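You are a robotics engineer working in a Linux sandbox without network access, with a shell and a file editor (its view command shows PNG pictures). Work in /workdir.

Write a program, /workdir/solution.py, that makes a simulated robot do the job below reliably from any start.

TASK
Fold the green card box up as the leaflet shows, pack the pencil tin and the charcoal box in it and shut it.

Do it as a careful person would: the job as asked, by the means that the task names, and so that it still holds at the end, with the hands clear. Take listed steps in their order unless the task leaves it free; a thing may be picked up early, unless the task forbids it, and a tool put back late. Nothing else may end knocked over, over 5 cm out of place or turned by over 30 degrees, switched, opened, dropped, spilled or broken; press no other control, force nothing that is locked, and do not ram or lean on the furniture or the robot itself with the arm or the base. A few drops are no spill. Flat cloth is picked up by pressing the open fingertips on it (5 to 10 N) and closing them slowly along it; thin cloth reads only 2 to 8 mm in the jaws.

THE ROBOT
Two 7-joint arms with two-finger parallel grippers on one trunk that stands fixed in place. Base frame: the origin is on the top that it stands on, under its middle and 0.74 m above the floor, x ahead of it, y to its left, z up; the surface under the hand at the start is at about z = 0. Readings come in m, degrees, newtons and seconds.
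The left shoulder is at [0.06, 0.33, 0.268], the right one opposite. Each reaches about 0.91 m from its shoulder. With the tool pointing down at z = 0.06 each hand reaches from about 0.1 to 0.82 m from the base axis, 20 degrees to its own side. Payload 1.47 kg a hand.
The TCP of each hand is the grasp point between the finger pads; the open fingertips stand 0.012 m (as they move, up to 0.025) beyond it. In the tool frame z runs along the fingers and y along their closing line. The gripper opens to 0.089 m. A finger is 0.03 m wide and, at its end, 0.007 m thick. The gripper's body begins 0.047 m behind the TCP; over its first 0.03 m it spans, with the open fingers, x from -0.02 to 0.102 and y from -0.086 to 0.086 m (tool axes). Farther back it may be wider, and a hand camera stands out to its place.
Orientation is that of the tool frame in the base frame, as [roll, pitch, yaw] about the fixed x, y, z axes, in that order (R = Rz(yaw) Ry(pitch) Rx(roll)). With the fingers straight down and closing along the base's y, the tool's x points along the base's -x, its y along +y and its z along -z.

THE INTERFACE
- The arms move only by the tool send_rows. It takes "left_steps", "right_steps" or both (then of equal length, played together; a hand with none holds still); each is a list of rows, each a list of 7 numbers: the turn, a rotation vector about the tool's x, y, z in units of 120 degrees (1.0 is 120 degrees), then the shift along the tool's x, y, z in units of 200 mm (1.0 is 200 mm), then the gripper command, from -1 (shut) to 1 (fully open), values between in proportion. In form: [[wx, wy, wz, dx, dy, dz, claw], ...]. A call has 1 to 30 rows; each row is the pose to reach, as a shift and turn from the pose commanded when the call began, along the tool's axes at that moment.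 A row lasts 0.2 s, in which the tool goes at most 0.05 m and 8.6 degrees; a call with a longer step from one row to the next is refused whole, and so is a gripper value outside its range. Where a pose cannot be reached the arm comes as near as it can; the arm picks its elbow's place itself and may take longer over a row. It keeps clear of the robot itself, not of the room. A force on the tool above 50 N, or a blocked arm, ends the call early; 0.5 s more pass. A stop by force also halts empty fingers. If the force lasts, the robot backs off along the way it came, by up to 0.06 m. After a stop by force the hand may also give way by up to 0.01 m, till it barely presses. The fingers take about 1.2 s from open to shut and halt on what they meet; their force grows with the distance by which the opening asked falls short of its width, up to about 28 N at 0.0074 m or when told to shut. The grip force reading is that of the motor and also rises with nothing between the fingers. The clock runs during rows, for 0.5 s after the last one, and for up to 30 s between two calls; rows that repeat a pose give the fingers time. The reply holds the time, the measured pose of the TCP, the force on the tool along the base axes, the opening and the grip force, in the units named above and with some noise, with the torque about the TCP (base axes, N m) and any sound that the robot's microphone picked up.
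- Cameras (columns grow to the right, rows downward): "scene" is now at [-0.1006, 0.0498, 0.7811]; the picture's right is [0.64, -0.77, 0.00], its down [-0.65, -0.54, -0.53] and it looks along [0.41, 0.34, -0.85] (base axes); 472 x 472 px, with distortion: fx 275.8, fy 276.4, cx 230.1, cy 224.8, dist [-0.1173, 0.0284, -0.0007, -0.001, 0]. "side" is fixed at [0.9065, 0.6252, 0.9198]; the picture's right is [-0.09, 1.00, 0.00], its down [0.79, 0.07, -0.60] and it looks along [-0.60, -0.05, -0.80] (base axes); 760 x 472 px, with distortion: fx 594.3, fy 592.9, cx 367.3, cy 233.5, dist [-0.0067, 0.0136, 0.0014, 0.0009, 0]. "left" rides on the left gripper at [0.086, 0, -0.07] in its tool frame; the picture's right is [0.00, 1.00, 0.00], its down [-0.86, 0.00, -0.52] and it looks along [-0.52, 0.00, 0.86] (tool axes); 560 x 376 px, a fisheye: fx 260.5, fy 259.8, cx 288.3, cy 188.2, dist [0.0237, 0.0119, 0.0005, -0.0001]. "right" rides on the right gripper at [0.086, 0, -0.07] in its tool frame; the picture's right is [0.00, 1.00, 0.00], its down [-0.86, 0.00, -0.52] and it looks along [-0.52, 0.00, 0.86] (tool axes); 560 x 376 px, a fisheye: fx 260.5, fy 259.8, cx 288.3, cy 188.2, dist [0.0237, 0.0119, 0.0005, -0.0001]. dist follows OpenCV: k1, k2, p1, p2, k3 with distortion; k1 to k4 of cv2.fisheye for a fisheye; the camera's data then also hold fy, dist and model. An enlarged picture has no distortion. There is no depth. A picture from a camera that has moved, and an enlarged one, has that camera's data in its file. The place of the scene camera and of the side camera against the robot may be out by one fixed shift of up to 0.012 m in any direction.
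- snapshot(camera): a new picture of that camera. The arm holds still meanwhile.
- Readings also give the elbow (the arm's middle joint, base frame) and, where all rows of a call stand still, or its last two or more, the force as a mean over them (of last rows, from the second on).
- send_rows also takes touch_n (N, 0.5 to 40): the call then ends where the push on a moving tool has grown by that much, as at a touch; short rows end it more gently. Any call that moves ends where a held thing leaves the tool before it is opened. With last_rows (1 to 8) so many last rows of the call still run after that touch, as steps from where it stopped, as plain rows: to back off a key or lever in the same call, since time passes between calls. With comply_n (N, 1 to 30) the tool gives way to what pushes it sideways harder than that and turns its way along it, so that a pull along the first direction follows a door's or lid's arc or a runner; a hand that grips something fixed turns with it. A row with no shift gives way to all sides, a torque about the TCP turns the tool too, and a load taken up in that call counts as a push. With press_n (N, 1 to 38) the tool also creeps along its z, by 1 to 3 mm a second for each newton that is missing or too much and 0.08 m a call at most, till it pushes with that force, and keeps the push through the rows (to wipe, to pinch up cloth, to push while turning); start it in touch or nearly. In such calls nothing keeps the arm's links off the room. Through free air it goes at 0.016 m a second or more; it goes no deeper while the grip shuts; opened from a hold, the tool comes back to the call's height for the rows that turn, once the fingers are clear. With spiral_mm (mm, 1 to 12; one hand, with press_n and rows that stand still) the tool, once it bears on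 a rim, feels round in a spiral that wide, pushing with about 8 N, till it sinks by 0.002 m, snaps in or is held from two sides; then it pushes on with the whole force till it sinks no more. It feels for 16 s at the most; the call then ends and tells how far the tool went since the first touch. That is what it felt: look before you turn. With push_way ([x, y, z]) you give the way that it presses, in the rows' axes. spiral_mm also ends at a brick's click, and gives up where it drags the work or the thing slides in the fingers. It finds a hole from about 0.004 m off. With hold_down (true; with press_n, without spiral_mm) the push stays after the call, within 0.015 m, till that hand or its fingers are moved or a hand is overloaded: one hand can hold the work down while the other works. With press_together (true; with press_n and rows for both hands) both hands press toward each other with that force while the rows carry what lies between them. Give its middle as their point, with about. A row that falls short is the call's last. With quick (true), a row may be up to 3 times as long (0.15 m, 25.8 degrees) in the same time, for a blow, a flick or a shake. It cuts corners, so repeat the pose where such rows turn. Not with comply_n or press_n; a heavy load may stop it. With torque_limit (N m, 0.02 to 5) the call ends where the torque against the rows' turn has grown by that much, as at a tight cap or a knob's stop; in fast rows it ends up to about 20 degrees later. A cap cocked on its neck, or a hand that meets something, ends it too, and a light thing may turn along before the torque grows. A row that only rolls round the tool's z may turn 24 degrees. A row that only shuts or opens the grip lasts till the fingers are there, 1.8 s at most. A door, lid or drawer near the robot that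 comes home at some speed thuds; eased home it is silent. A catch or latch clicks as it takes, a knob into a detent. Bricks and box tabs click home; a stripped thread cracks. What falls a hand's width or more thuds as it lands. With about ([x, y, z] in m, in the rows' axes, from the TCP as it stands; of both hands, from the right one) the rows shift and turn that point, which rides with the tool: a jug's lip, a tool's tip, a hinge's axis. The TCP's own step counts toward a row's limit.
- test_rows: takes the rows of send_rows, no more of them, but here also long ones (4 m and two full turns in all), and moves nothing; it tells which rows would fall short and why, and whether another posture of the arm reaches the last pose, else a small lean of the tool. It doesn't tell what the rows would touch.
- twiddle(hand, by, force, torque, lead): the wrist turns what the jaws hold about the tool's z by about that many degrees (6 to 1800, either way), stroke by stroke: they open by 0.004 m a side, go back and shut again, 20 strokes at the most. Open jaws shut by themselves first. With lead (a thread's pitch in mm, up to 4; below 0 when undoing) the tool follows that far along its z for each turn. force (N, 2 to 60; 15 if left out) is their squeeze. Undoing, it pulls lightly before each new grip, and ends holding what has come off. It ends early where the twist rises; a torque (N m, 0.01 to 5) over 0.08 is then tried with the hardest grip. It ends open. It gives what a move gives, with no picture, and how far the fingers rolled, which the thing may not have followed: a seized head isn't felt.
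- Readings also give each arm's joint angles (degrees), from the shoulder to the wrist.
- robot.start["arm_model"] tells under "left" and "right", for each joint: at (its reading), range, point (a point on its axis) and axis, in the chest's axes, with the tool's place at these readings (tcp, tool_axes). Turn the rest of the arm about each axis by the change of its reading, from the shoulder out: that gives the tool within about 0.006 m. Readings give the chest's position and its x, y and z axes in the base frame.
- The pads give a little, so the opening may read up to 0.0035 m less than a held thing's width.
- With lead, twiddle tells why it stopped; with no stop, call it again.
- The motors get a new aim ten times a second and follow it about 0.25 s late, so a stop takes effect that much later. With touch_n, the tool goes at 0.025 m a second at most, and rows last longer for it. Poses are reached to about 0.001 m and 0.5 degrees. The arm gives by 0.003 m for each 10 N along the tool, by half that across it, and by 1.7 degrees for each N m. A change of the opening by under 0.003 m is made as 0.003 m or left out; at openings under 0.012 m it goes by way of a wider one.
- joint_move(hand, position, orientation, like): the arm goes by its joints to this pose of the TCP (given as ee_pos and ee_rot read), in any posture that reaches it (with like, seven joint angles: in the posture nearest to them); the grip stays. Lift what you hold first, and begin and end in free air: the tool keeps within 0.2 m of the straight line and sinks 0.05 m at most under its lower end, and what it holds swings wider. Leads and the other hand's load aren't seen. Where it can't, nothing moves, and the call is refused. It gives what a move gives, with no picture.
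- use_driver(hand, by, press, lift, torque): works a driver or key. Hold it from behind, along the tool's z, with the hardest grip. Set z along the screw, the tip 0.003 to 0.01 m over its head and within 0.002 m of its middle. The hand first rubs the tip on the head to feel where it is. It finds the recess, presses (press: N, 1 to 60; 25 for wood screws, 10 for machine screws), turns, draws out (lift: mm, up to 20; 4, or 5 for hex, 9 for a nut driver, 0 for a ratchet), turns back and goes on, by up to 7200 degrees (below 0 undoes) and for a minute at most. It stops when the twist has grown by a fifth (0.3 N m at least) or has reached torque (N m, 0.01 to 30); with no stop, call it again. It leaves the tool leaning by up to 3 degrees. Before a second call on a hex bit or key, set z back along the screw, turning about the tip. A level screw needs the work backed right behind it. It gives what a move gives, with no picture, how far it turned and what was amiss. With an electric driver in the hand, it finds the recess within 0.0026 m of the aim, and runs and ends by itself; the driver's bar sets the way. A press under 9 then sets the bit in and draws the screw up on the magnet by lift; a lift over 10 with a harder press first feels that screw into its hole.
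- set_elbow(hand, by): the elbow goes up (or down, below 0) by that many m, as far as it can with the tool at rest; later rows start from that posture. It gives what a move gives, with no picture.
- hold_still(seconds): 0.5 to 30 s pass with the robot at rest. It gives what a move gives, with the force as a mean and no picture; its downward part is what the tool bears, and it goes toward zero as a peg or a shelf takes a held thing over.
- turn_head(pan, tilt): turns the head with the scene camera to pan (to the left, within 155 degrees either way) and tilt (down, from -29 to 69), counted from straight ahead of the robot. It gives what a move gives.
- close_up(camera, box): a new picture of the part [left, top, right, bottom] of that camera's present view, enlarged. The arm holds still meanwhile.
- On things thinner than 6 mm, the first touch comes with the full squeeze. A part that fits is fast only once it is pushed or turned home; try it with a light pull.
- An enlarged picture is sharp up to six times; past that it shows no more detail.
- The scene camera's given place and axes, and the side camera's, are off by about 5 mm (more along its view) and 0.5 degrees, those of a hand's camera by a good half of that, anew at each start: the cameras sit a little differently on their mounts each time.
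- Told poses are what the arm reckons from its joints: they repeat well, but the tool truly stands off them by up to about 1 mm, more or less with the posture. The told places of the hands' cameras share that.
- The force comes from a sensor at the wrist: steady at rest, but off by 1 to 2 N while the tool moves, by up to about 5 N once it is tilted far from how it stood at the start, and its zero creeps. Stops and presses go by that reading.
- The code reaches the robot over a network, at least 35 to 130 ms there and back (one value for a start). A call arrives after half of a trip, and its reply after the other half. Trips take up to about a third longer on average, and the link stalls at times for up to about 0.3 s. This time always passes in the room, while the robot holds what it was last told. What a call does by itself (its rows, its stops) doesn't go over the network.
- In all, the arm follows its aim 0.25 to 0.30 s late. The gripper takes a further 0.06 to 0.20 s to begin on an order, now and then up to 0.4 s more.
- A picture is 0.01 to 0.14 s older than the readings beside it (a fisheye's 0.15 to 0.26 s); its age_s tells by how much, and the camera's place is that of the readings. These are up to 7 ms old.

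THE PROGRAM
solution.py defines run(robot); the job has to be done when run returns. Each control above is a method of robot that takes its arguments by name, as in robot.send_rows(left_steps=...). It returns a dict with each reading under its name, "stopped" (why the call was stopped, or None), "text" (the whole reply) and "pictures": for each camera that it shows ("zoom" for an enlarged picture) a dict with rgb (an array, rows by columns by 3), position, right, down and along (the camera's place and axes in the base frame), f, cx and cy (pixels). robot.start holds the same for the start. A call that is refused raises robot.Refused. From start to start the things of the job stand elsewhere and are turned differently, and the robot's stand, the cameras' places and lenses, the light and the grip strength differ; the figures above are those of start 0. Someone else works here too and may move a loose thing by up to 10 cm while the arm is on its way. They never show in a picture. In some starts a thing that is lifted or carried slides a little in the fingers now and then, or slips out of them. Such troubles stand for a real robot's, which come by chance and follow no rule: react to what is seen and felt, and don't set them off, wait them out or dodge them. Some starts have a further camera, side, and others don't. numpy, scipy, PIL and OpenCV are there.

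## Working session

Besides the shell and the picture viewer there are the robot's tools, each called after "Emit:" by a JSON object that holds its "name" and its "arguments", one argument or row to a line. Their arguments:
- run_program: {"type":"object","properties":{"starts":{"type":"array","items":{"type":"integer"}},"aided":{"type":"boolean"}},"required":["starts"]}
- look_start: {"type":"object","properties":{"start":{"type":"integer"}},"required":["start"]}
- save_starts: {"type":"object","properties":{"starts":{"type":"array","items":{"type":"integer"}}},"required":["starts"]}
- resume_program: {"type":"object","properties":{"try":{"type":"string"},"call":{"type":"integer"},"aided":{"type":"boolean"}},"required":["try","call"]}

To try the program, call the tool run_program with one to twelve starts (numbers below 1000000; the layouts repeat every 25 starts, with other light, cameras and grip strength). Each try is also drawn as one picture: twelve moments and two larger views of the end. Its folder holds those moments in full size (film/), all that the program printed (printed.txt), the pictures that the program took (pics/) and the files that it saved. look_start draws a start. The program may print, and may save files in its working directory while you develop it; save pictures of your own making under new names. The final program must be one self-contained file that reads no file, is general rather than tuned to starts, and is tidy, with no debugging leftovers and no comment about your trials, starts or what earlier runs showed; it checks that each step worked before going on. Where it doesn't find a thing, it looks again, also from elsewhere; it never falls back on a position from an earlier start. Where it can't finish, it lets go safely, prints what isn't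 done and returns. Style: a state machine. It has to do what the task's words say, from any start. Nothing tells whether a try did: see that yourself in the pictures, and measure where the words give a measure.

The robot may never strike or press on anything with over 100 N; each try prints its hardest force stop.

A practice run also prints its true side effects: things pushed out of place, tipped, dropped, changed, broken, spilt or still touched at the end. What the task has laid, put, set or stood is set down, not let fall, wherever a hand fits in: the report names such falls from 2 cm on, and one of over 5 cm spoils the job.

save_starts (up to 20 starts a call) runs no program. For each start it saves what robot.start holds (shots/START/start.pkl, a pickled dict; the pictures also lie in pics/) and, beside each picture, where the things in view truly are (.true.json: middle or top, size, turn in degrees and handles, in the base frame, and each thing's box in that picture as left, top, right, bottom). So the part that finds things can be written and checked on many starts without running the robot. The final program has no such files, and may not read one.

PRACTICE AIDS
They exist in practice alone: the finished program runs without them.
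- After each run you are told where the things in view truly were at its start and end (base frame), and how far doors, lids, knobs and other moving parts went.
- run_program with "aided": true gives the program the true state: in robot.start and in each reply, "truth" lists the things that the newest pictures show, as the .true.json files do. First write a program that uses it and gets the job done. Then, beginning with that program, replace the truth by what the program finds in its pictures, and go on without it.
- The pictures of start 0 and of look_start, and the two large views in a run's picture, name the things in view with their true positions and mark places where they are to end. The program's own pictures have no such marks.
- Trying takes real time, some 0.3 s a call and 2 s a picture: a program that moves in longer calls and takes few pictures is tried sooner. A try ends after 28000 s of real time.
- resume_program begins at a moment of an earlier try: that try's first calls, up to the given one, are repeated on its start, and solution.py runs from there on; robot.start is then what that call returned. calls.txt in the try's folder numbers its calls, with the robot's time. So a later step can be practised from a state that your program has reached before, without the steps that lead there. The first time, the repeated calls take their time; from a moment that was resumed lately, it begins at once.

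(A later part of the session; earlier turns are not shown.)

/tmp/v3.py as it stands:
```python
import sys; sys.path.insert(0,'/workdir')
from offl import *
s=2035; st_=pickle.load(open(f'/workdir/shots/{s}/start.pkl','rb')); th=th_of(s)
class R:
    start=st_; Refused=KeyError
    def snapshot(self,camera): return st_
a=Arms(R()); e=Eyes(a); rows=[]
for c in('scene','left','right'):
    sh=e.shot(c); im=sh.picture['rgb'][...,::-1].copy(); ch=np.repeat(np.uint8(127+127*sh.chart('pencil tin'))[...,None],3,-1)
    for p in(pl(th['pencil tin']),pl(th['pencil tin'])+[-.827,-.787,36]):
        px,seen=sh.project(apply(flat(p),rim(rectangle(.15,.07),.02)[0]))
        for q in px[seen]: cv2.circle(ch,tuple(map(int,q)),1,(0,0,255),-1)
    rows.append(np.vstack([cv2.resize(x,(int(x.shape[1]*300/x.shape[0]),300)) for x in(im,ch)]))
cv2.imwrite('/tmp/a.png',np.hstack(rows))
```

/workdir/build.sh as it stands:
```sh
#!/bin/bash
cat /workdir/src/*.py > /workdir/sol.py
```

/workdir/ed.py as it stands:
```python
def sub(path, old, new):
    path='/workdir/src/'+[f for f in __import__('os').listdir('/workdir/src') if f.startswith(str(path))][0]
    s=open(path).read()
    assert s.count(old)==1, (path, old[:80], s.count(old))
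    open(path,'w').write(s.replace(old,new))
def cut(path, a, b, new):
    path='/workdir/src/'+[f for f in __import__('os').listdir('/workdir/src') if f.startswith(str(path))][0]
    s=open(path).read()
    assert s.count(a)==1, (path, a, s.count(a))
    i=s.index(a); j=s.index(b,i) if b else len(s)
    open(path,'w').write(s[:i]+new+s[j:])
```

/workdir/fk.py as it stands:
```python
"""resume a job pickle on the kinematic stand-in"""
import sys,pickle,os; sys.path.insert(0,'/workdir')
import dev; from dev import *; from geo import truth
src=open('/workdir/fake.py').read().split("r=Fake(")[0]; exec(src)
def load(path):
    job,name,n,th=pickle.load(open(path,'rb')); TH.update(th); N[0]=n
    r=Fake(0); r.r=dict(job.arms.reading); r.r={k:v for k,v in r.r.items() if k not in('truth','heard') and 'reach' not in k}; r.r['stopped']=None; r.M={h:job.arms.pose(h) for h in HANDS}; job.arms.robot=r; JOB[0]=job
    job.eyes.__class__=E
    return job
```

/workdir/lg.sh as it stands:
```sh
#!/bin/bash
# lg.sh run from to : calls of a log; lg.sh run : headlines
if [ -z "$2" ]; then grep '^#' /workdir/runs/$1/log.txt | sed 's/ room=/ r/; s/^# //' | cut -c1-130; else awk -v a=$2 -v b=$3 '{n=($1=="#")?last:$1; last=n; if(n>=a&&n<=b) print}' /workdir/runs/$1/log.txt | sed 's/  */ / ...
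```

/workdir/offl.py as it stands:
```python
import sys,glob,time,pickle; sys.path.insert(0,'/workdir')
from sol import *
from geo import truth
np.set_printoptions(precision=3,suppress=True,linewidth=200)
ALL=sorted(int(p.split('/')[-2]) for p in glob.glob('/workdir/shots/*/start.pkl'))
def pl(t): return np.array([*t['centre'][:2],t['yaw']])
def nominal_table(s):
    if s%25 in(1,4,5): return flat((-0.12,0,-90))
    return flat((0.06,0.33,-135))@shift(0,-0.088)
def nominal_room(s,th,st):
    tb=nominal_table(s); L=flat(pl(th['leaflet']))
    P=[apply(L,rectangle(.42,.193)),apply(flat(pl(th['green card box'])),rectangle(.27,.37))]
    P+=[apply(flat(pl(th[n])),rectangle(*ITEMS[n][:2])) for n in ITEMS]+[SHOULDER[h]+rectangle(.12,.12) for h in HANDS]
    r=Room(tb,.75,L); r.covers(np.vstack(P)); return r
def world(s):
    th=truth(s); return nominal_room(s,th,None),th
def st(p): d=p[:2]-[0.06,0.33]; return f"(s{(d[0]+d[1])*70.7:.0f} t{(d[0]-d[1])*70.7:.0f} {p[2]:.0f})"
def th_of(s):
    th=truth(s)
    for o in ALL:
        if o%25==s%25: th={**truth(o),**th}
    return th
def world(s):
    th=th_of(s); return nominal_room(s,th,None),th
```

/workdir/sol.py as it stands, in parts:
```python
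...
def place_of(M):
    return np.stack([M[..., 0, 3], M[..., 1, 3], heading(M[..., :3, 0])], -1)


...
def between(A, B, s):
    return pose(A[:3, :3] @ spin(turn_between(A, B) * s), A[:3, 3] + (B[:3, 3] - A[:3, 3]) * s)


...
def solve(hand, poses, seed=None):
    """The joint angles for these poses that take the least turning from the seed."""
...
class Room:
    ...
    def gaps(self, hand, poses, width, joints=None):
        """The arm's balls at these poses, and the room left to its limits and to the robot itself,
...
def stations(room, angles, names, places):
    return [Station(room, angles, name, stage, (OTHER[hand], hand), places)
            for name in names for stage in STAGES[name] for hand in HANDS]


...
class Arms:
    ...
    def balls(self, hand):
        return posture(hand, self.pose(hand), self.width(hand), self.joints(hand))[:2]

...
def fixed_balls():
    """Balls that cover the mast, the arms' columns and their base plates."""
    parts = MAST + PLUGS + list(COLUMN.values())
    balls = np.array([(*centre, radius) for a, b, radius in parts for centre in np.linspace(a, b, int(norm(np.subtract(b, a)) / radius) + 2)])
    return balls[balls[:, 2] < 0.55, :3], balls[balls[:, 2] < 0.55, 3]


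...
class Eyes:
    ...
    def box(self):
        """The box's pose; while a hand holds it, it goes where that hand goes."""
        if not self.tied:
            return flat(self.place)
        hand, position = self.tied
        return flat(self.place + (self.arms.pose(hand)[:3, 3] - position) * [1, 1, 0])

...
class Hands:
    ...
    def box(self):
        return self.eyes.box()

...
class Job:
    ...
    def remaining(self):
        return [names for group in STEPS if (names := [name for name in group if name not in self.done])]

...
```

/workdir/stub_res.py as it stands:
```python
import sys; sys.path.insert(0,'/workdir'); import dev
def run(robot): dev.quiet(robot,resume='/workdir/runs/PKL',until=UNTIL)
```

View /tmp/a.png

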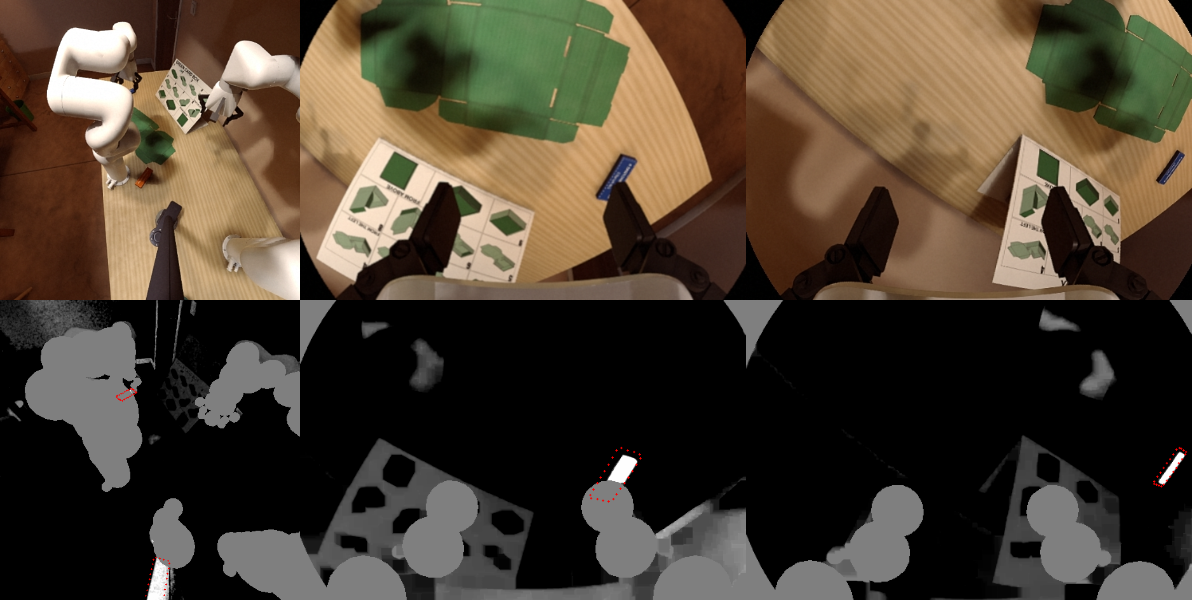

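```bash
cd /workdir && export OMP_NUM_THREADS=1 OPENBLAS_NUM_THREADS=1 && python - <<'EOF'
from ed import *
sub(50,'return balls[balls[:, 2] < 0.55, :3], balls[balls[:, 2] < 0.55, 3]','return balls[balls[:, 2] < 0.66, :3], balls[balls[:, 2] < 0.66, 3]')
EOF
./build.sh; python /tmp/v3.py; python v_sur.py 2035 2022 2001 5 149 2029; ./lg.sh 082_start130 | cut -c1-118 | head -60
```

```text
2035 4s 0 table [89, 564] -136 leaf (-2,-4,0) box (-3,-2,1) - (3,-3,-2) p0.49 c1.00
2022 4s 0 table [94, 569] -136 leaf (-3,-0,-1) box (-2,-1,1) (-3,-1,1) (1,-13,-1) p0.88 c0.83 c0.99
2001 4s 0 table [190, 190] -90 leaf (-2,1,0) box (-2,4,-1) (10,7,-4) (0,1,1) p0.80 c1.00 c0.91
5 4s 0 table [258, 281] -92 leaf (-3,-2,0) box (-1,-3,1) (-2,-3,1) (0,7,2) p1.00 p0.51 c0.98
149 4s 0 table [99, 566] -135 leaf (11,9,1) box (-3,1,-0) (-3,2,-2) (1,-0,-1) p0.97 p0.74 c1.00
2029 4s 0 table [190, 190] -90 leaf (-5,-5,-1) box (8,-3,0) (8,-0,-1) (4,-6,-2) p1.00 c0.81
LEAFLET 12 moved (0,0,0.0) err (3,-2,-0.6) 
12 t=16 clear charcoal box [right side] v1 by right r24 at (16,557,-177.2) -> (316,-123,-169.7)
31 t=77 shift_box  [left side] v1 by right r22 at (16,557,-177.2) -> (270,-69,-287.5)
41 t=124 shift_box  [left side] v1 by right r24 at (21,531,175.9) -> (295,-95,205.9)
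50 t=168 clear charcoal box [right side] v0 by right r24 at (26,508,170.1) -> (300,-72,52.3)
86 t=261 shift_box  [right side] v0 by right r24 at (26,508,170.1) -> (300,-72,52.3)
LEAFLET 98 moved (0,0,0.0) err (-9,2,3.4) updated
98 t=310 shift_box  [right side] v0 by right r24 at (26,461,170.5) -> (300,-73,52.7)
LEAFLET 108 moved (0,0,0.0) err (4,-2,0.4) updated
108 t=357 shift_box  [right side] v0 by right r24 at (26,432,163.6) -> (300,-68,53.3)
124 t=414 shift_box  [right side] v0 by right r24 at (14,435,156.7) -> (294,-65,59.2)
154 t=495 shift_box  [right side] v0 by right r24 at (15,385,160.5) -> (295,-55,57.8)
173 t=554 shift_box  [right side] v1 by left r15 at (33,376,154.0) -> (-57,129,154.0)
192 t=589 shift_box  [right side] v1 by left r14 at (-3,310,154.5) -> (-60,127,154.5)
202 t=610 shift_box  [right side] v1 by left r12 at (-23,258,155.4) -> (-60,125,155.4)
212 t=630 shift_box  [right side] v1 by left r11 at (-43,193,156.3) -> (-60,123,156.3)
235 t=677 shift_box  [left side] v1 by right r19 at (-65,114,157.2) -> (238,-149,157.2)
253 t=707 shift_box  [right side] v1 by left r18 at (-1,71,152.9) -> (-58,128,152.9)
286 t=765 shift_box  [left side] v1 by right r24 at (-36,109,159.7) -> (244,-151,159.7)
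307 t=808 shift_box  [left side] v1 by right r24 at (-8,58,166.1) -> (222,-132,166.1)
331 t=855 shift_box  [left side] v1 by right r24 at (70,52,157.9) -> (250,-151,157.9)
355 t=899 shift_box  [left side] v1 by right r23 at (126,2,150.9) -> (289,-161,150.9)
368 t=920 shift_box  [left side] v0 by right r24 at (196,-38,148.2) -> (326,-88,148.2)
381 t=941 shift_box  [left side] v0 by right r24 at (277,-83,146.3) -> (327,-83,146.3)
393 t=958 crease  [left side] v0 by right r24 at (337,-84,145.6)
OK left side 89 true 89
LEAFLET 424 moved (0,0,0.0) err (-8,-1,2.9) updated
435 t=1035 shift_box  [right side] v1 by right r21 at (335,-86,147.1) -> (355,-92,189.8)
LEAFLET 449 moved (0,0,0.0) err (1,-14,3.4) updated
449 t=1059 crease  [right side] v1 by right r19 at (358,-92,-170.4)
OK right side 86 true 87
LEAFLET 485 moved (0,0,0.0) err (-11,3,1.9) updated
491 t=1139 shift_box  [right back ear] v0 by left r17 at (362,-91,-168.1) -> (308,-85,-155.3)
TROUBLE at 495 in shift_box: the left arm finds no clear way
500 t=1183 shift_box  [right back ear] v0 by left r18 at (362,-92,-168.0) -> (256,-52,-135.8)
515 t=1234 crease  [right back ear] v0 by left r17 at (258,-52,-136.2)
OK right back ear 87 true 91
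LEAFLET 540 moved (0,0,0.0) err (1,-6,1.4) updated
540 t=1282 crease  [left back ear] v0 by left r15 at (261,-51,-136.6)
OK left back ear 91 true 93
560 t=1311 crease  [left front ear] v0 by left r14 at (261,-52,-136.6)
OK left front ear 94 true 93
LEAFLET 587 moved (-1,2,1.0) err (1,-8,0.4) 
593 t=1364 shift_box  [right front ear] v0 by left r21 at (262,-53,-136.6) -> (396,-87,-179.4)
606 t=1390 crease  [right front ear] v0 by left r22 at (398,-87,-179.9)
OK right front ear 92 true 92
638 t=1444 shift_box  [front wall] v0 by left r13 at (400,-87,-179.8) -> (346,-121,-164.8)
651 t=1467 crease  [front wall] v0 by left r13 at (348,-121,-165.4)
TROUBLE at 682 in crease: the left arm falls short
689 t=1547 crease  [front wall] v0 by left r7 at (351,-126,-164.8)
TROUBLE at 715 in crease: the front wall doesn't come up
722 t=1612 crease  [front wall] v0 by left r6 at (354,-130,-165.0)
TROUBLE at 749 in crease: the front wall doesn't come up
756 t=1677 shift_box  [front wall] v0 by right r23 at (357,-131,-165.2) -> (331,-185,-335.4)
LEAFLET 774 moved (-1,2,1.0) err (3,-10,3.4) updated
774 t=1737 crease  [front wall] v0 by right r22 at (329,-184,24.5)
TROUBLE at 806 in crease: the front wall doesn't come up
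813 t=1808 crease  [front wall] v0 by right r22 at (330,-186,24.6)
TROUBLE at 838 in crease: the front wall doesn't come up
845 t=1867 crease  [front wall] v0 by right r22 at (331,-186,24.5)
```

```bash
cd /workdir && export OMP_NUM_THREADS=1 OPENBLAS_NUM_THREADS=1 && ./lg.sh 082_start130 660 682 135 | grep -v snap; cat > /tmp/j.py <<'EOF'
import sys; sys.path.insert(0,'/workdir')
from fk import *
job=load(os.path.abspath(sys.argv[1])); e=job.eyes; room=job.arms.room
(now,*later)=job.remaining(); S=max(stations(room,e.angles,now,place_of(e.box())[None]),key=lambda s:s.room)
print(S.name,S.hands,S.room); P=e.box()@S.poses[1]; h=S.hands[1]
print(np.round(solve(h,P))); print(np.round(room.gaps(h,P,.045)[2]*1000))
q=solve(h,P[0])
for a,b in zip(P,P[1:]):
    for s in np.linspace(0,1,9)[1:]: q=solve(h,between(a,b,s),q)
    print(np.round(q))
EOF
python /tmp/j.py runs/082_start130/job_650.pkl || ls runs/082_start130/job_6*
```

```text
 660 trk lr (346,-121,-165.1) n=260 f=0.96 sd=0.3,0.09 0s
 660 ERR (-0,-1,-0.3) RBE-4 c(7,-2,-4.0)
 661 t=1481 approach<hold:1595 r tip=[0.1 53.7 100.9] F=[-0.5 -1.3 0.3] w=0.0 
 662 t=1485 hold:1612 r tip=[-0. 53.3 23.4] F=[-0.3 -1.3 0.] w=0.0 el=46 
 663 t=1487 hold:1614 r tip=[0.3 53.4 14.4] F=[-0.5 -1.4 0.1] w=0.0 el=49 
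 664 t=1489 hold:1619 r tip=[0.5 53.8 13.3] F=[6. -5.7 25.1] w=0.0 el=49 
 665 t=1494 go<travel:924 l tip=[-74.1 -280.7 174.4] F=[-0.2 -0.1 -0.7] w=40.0 O=[5 -5 25] 
 666 t=1496 go<travel:924 l tip=[1.5 -177.6 86.2] F=[-0.2 -0.1 -0.6] w=40.0 O=[5 -5 24] 
 667 t=1497 hold go<travel:924 l tip=[1.3 -177.8 86.4] F=[-0.3 -0.1 -0.6] w=40.0 O=[5 -5 24] 
 668 t=1498 go<travel:924 l tip=[0.7 -177. 87.9] F=[-0.3 -0. -0.5] w=40.0 O=[5 -5 24] 
 670 trk lr (348,-123,-165.1) n=271 f=0.85 sd=0.2,0.07 0s
 670 ERR (-1,1,-0.2) RBE-4 c(7,-2,-4.0)
 671 t=1500 approach<land:1595 l tip=[0.2 -176.2 87.3] F=[-0.4 -0.1 -1.] w=40.0 O=[5 -5 24] 
 672 t=1504 land<front_wall:1643 l tip=[-0.1 -176.6 9.6] F=[-0.6 -0.2 -0.8] w=40.0 O=[4 -5 24] 
 673 t=1506 land<front_wall:1647 l tip=[-0.5 -176. 2.9] F=[-0.6 0.2 0.1] w=40.0 O=[4 -5 24] 
 674 t=1509 front_wall:1761 l tip=[2.3 -152.3 33.2] F=[-0.6 -14.2 6.1] w=42.9 O=[3 2 28] IW=24 WT=15
 675 t=1510 front_wall:1762 l tip=[-0.1 -172.5 2.9] F=[-0.4 -0.1 -0.5] w=40.0 O=[3 2 29] IW=7 WT=-0
 676 t=1515 front_wall:1763 l tip=[1.3 -126.3 67.2] F=[0.5 -3.1 -0.2] w=40.9 O=[3 2 28] FW=23 IW=34 WT=16
 677 t=1520 front_wall:1769 l tip=[-0.1 -64. 48.7] F=[-0.4 -1.9 0.4] w=40.3 O=[3 2 28] FW=18 IW=42 WT=92
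 678 t=1524 front_wall:1770 l tip=[-0.3 -38.3 52.1] F=[-0.3 -0. -0.6] w=40.0 O=[2 2 28] FW=8 IW=22 WT=50
 679 t=1533 hold front_wall:1771 l tip=[-0.3 -38. 52.3] F=[-0.4 0. -0.7] w=40.0 O=[2 2 28] 
 680 t=1536 front_wall:1772 l tip=[0.8 -157.9 67.5] F=[-0.4 -0.1 -0.4] w=54.5 el=163 O=[2 1 28] 
 681 t=1540 front_wall:1777 l tip=[-0.6 -61. 43.6] F=[-1. -1.4 1.] w=54.5 el=148 O=[2 2 28] FW=11 IW=40 LFE=100 RFE=99 WT=120
 682 t=1541 front_wall:1778 l tip=[-0.7 -61.1 40.6] F=[-0.1 -0.1 1.] w=54.5 el=152 O=[2 1 28] FW=7 LFE=96 LS=89 RFE=96 RS=87 !!left han
# TROUBLE at 682 in crease: the left arm falls short
front wall ('right', 'left') 0.012921578733845194
[[-49.   7.   0. 149.   0.  24. 116.]
 [-55.  20.   0. 129.   0.  32. 111.]
 [-42.   6.  22. 162.  73. -34.  69.]
 [-15.  19. -23. 152.  41. -25.  88.]
 [-55.   9.   0. 128.   0.  44. 111.]]
[[ 81. 108.  45. 238. 182. 262.]
 [ 99. 146. 130. 217. 155. 232.]
 [ 15. 106.  41. 182. 190. 262.]
 [ 70. 121.  40. 155. 171. 202.]
 [ 98. 158. 144. 254. 156. 260.]]
[-53.  20.  -2. 129.   1.  32. 110.]
[ -30.  -10.  -20.  159. -107.   19.  216.]
[ -34.   12.  -23.  138. -122.    9.  230.]
[-47.   9.  -7. 128.   2.  44. 110.]
```

```bash
cd /workdir; ls; wc -l src/*; cat build.sh res.sh stub_dev.py
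```

```text
__pycache__
an_coll.py
build.sh
d_map.py
d_tight.py
d_way.py
dev.py
dev_old.py
ed.py
exp_coll.py
exp_drag.py
exp_sides.py
fake.py
fakes.sh
fit_coll.py
fit_coll2.py
fit_coll3.py
fk.py
geo.py
hh.py
kin.py
kin2.py
lg.sh
lib.py
maps.py
mont.py
offl.py
p_test.py
pics
pr.sh
res.sh
runs
shots
sol.py
solution.py
src
src_ctx10
src_ctx11
src_ctx6
src_ctx7
src_ctx8
src_ctx9
start0
steps.py
stub.py
stub_dev.py
stub_res.py
t_bw.py
t_fw.py
t_res.py
t_side.py
tab.py
v_balls.py
v_ch.py
v_cmp.py
v_col.py
v_col2.py
v_crop.py
v_it3.py
v_itm.py
v_its.py
v_leaf.py
v_lf.py
v_lf2.py
v_lf3.py
v_one.py
v_rep.py
v_res.py
v_sur.py
v_thr.py
v_trk.py
x_pinch.py
   219 src/10_geometry.py
   167 src/20_room.py
   291 src/30_plan.py
   285 src/40_arms.py
   128 src/50_shot.py
   168 src/52_fit.py
   302 src/55_eyes.py
   479 src/60_skills.py
   199 src/70_job.py
  2238 total
#!/bin/bash
cat /workdir/src/*.py > /workdir/sol.py
#!/bin/bash
# res.sh run call until : solution.py that resumes that pickle
sed "s#PKL#$1/job_$(printf %03d $2).pkl#; s#UNTIL#${3:+\"}${3:-None}${3:+\"}#" stub_res.py > solution.py; cat solution.py
import sys; sys.path.insert(0,'/workdir'); import dev
def run(robot): dev.quiet(robot)
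```

```bash
cd /workdir; sed -n 1,760p src/70_job.py
```

```text
# ---------------------------------------------------------------------------------- the state machine

STEPS = (("right side", "left side"), ("right back ear", "left back ear"), ("right front ear", "left front ear"),
         ("front wall",), ("right wing", "left wing"), ("flap",), ("back wall",), ("pencil tin",), ("charcoal box",), ("lid",))
GOOD_ANGLES = {"side": (81, 98), "ear": (86, 112), "wing": (86, 106), "flap": (45, 80), "back wall": (32, 75),
               "front wall": (82, 97), "lid": (174, 190)}
TRIES, MOVES = 6, 60


class Job:
    """Each state is a method that does its part and returns the next state."""

    def __init__(self, robot):
        self.arms = Arms(robot)
        self.eyes = Eyes(self.arms)
        self.hands = Hands(self.arms, self.eyes)
        self.done, self.worked, self.surveyed = set(), None, False
        self.failures, self.moves = 0, 0

    def remaining(self):
        return [names for group in STEPS if (names := [name for name in group if name not in self.done])]

    def survey(self):
        for hand in HANDS:
            self.arms.lift(hand, TRAVEL_Z)
        self.eyes.survey()
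        self.surveyed = True
        return self.choose

    def choose(self):
        """Picks the next step and where to do it."""
        if not self.remaining():
            return self.finish
        (now, *later), eyes, hands = self.remaining(), self.eyes, self.hands
        eyes.watch_leaflet()
        station = find_station(self.arms.room, eyes.angles, eyes.loose(), place_of(eyes.box()), now, sum(later, []))
        hands.begin(station)
        if hands.obstacle():
            state = self.clear
        elif len(station.route) > 1:
            state = self.shift_box
        else:
            state = self.pack if station.name in ITEMS else self.crease
        if (state != self.crease or not hands.holds_for(station)) and hands.release():
            eyes.look_at_box(slack=2)
            return self.choose
        return state

    def clear(self):
        """Puts a loose thing out of the way."""
        self.park(self.hands.obstacle(), HANDS)
        return self.moved

    def shift_box(self):
        hands, route = self.hands, self.hands.station.route
        if len(wall_grips(self.eyes.angles)):
            hands.slide(route)
            self.eyes.look_at_box()
        else:
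            goal = route[np.argmin(np.r_[(norm(route[:, :2] - route[0, :2]) < 0.08) & (abs(route[:, 2] - route[0, 2]) < 20), False]) - 1]
            if abs(goal[2] - route[0, 2]) < 5 or not hands.nudge(goal):
                hands.drag(goal)
        return self.moved

    def moved(self):
        self.moves += 1
        if self.moves > MOVES:
            raise Failed("things don't come to lie where they should")
        return self.choose

    def crease(self):
        hands, station = self.hands, self.hands.station
        self.worked = station.name
        if station.name in ("back wall", "lid"):
            (hands.lid if station.name == "lid" else hands.back_wall)(station)
        else:
            hands.hold(station)
            {"ear": hands.ear, "wall": hands.front_wall}.get(station.name.split()[-1], hands.fold)(station)
        return self.check

    def check(self):
        """Looks whether the crease of the last step stands as it should."""
        name, result = self.hands.station.name, self.hands.station.stage.result
        self.eyes.angles.update(result)
        self.eyes.look_at_box(self.worked)
        low, high = GOOD_ANGLES.get(name) or GOOD_ANGLES[name.split()[-1]]
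        angle = self.eyes.angles[name] + (name == "lid") * self.eyes.angles["back wall"]
        if not low <= angle <= high:
            raise Failed(f"the {name} stands at {angle:.0f} degrees")
        if name in ("front wall", "lid"):
            self.eyes.angles.update(result)
        return self.step_done

    def pack(self):
        hands, name, hand = self.hands, self.hands.station.name, self.hands.station.hands[WORKING]
        grasps = item_grasps(name, (0, 8, -8))
        packed = np.array([shift(y=PACKED_Y[name], z=CARD) @ flat((0, 0, turn)) @ grasps for turn in (0, 180)])
        there = self.arms.room.fit(hand, hands.box() @ packed, 0.06)[2]
        free = np.minimum(np.minimum(hands.grasp_room(name, hand, grasps, self.eyes.items[name][None])[0], there.max(0)), ENOUGH)
        i = np.argmax(free)
        if free[i] < 0.004:
            self.park(name, [hand])
            return self.moved
        hands.pick(name, hand, grasps[i])
        hands.put_in_box(name, packed[np.argmax(there[:, i]), i])
        return self.step_done

    def park(self, name, takers):
        """Moves a loose thing to where it is in nobody's way and one of these hands can take it up."""
        hands, room, eyes = self.hands, self.arms.room, self.eyes
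        start, grasps = eyes.items[name], item_grasps(name, (0, 8, -8, 15, -15, 30, -30))
        places = np.array([(x, y, start[2] + turn) for x in np.arange(-0.2, 0.8, 0.03) for y in np.arange(-0.9, 0.9, 0.03)
                           for turn in range(0, 360, 30)])
        corners = apply(flat(places), rectangle(*ITEMS[name][:2]))
        places = places[np.minimum(room.on_table(corners), room.to_furniture(corners)).min(-1) > 0.03]
        free = np.max([in_parts(lambda part: hands.grasp_room(name, taker, grasps[:2], part).max(1), places) for taker in takers], 0)
        places, free = places[free > AMPLE], free[free > AMPLE]
        away = np.minimum(hands.station.room_for(name, places), near_item(name, places, eyes.solid_points(without=name)))
        places, free, away = (part[away > 0.025] for part in (places, free, away))
        bare = eyes.shot("scene").evidence("bare wood", apply(flat(places), rim(rectangle(0.14, 0.08), 0.02)[0])).mean(-1)
        cost = (norm((places - start) * [1, 1, 0]) + 0.0005 * abs(wrap(places[:, 2] - start[2])) - 0.15 * bare
                + 3 * np.maximum(0.16 - away, 0) + 5 * np.maximum(0.05 - free, 0))
        options = []
        for hand in HANDS:
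            free = np.minimum(hands.grasp_room(name, hand, grasps, start[None])[0], ENOUGH)
            detour = 0.6 * (behind_mast(hand, places) != behind_mast(hand, start))
            for i in np.argsort(-free, kind="stable")[:min(4, (free > 0).sum())]:
                there = in_parts(lambda part: hands.grasp_room(name, hand, grasps[i, None], part)[:, 0], places)
                options += [(cost[k] + detour[k] + cramped(free[i]) + cramped(there[k]) + 0.005 * i, hand, i, k) for k in np.nonzero(there > ENOUGH)[0]]
        if not options:
            return self.make_way(name)
        _, hand, i, k = min(options)
        hands.pick(name, hand, grasps[i])
        return hands.put(name, flat(places[k]) @ grasps[i], places[k])

    def make_way(self, name):
        """Slides the box away from a loose thing that no hand can get at."""
        room, eyes = self.arms.room, self.eyes
        area = Map(room, eyes.angles, eyes.loose(), eyes.place, 0.2, 15)
        near = near_items(card_points(eyes.angles, 0.03), {name: eyes.items[name]}, area.places)
        route = area.route(np.argmin(area.cost + 10 * np.maximum(0.1 - near, 0)))
        if len(route) < 2 or not len(wall_grips(eyes.angles)):
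            raise Failed(f"found no way to move the {name}")
        self.hands.begin(Station(room, eyes.angles, name, Stage({}, []), HANDS, route[-1:]))
        self.hands.slide(route)
        eyes.look_at_box()

    def step_done(self):
        self.done.add(self.hands.station.name)
        self.worked, self.failures, self.moves, self.arms.room.caution = None, 0, 0, 0.0
        return self.choose

    def after(self, failure):
        """The state that follows a failure."""
        harmless = isinstance(failure, (Changed, Cramped))
        self.moves += 2 * harmless
        self.failures += not harmless or self.moves > MOVES
        if isinstance(failure, Cramped) and self.surveyed:
            self.arms.room.caution = (self.arms.room.caution + 0.006) % 0.02
        return self.recover if self.failures < TRIES else self.finish if self.failures == TRIES else None

    def recover(self):
        """Hands off, then a fresh look."""
        self.let_go()
        if not self.surveyed:
            return self.survey
        self.eyes.taken &= self.done
        self.eyes.look_at_box(self.worked, slack=2)
        return self.choose

    def let_go(self):
        arms = self.arms
        if arms.loaded:
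            self.hands.unload()
        for hand in HANDS:
            if not self.hands.holding or hand != self.hands.holding[0]:
                arms.aim[hand] = arms.pose(hand)
                if arms.reading[f"{hand}_grip_force"] > 10 and arms.width(hand) > 0.0005:
                    arms.grip(hand, arms.width(hand) + 0.015)
                arms.lift(hand, 0.12)
        self.hands.release()
        self.eyes.tie(None)
        arms.busy = None

    def finish(self):
        self.let_go()


def run(robot):
    job = Job(robot)
    state = job.survey
    while state:
        try:
            state = state()
        except Failed as failure:
            print(f"Trouble: {failure}.")
            state = job.after(failure)
    missing = sum(job.remaining(), [])
    print(f"Not done: {', '.join(missing)}." if missing else "The box is folded, packed and shut.")
```

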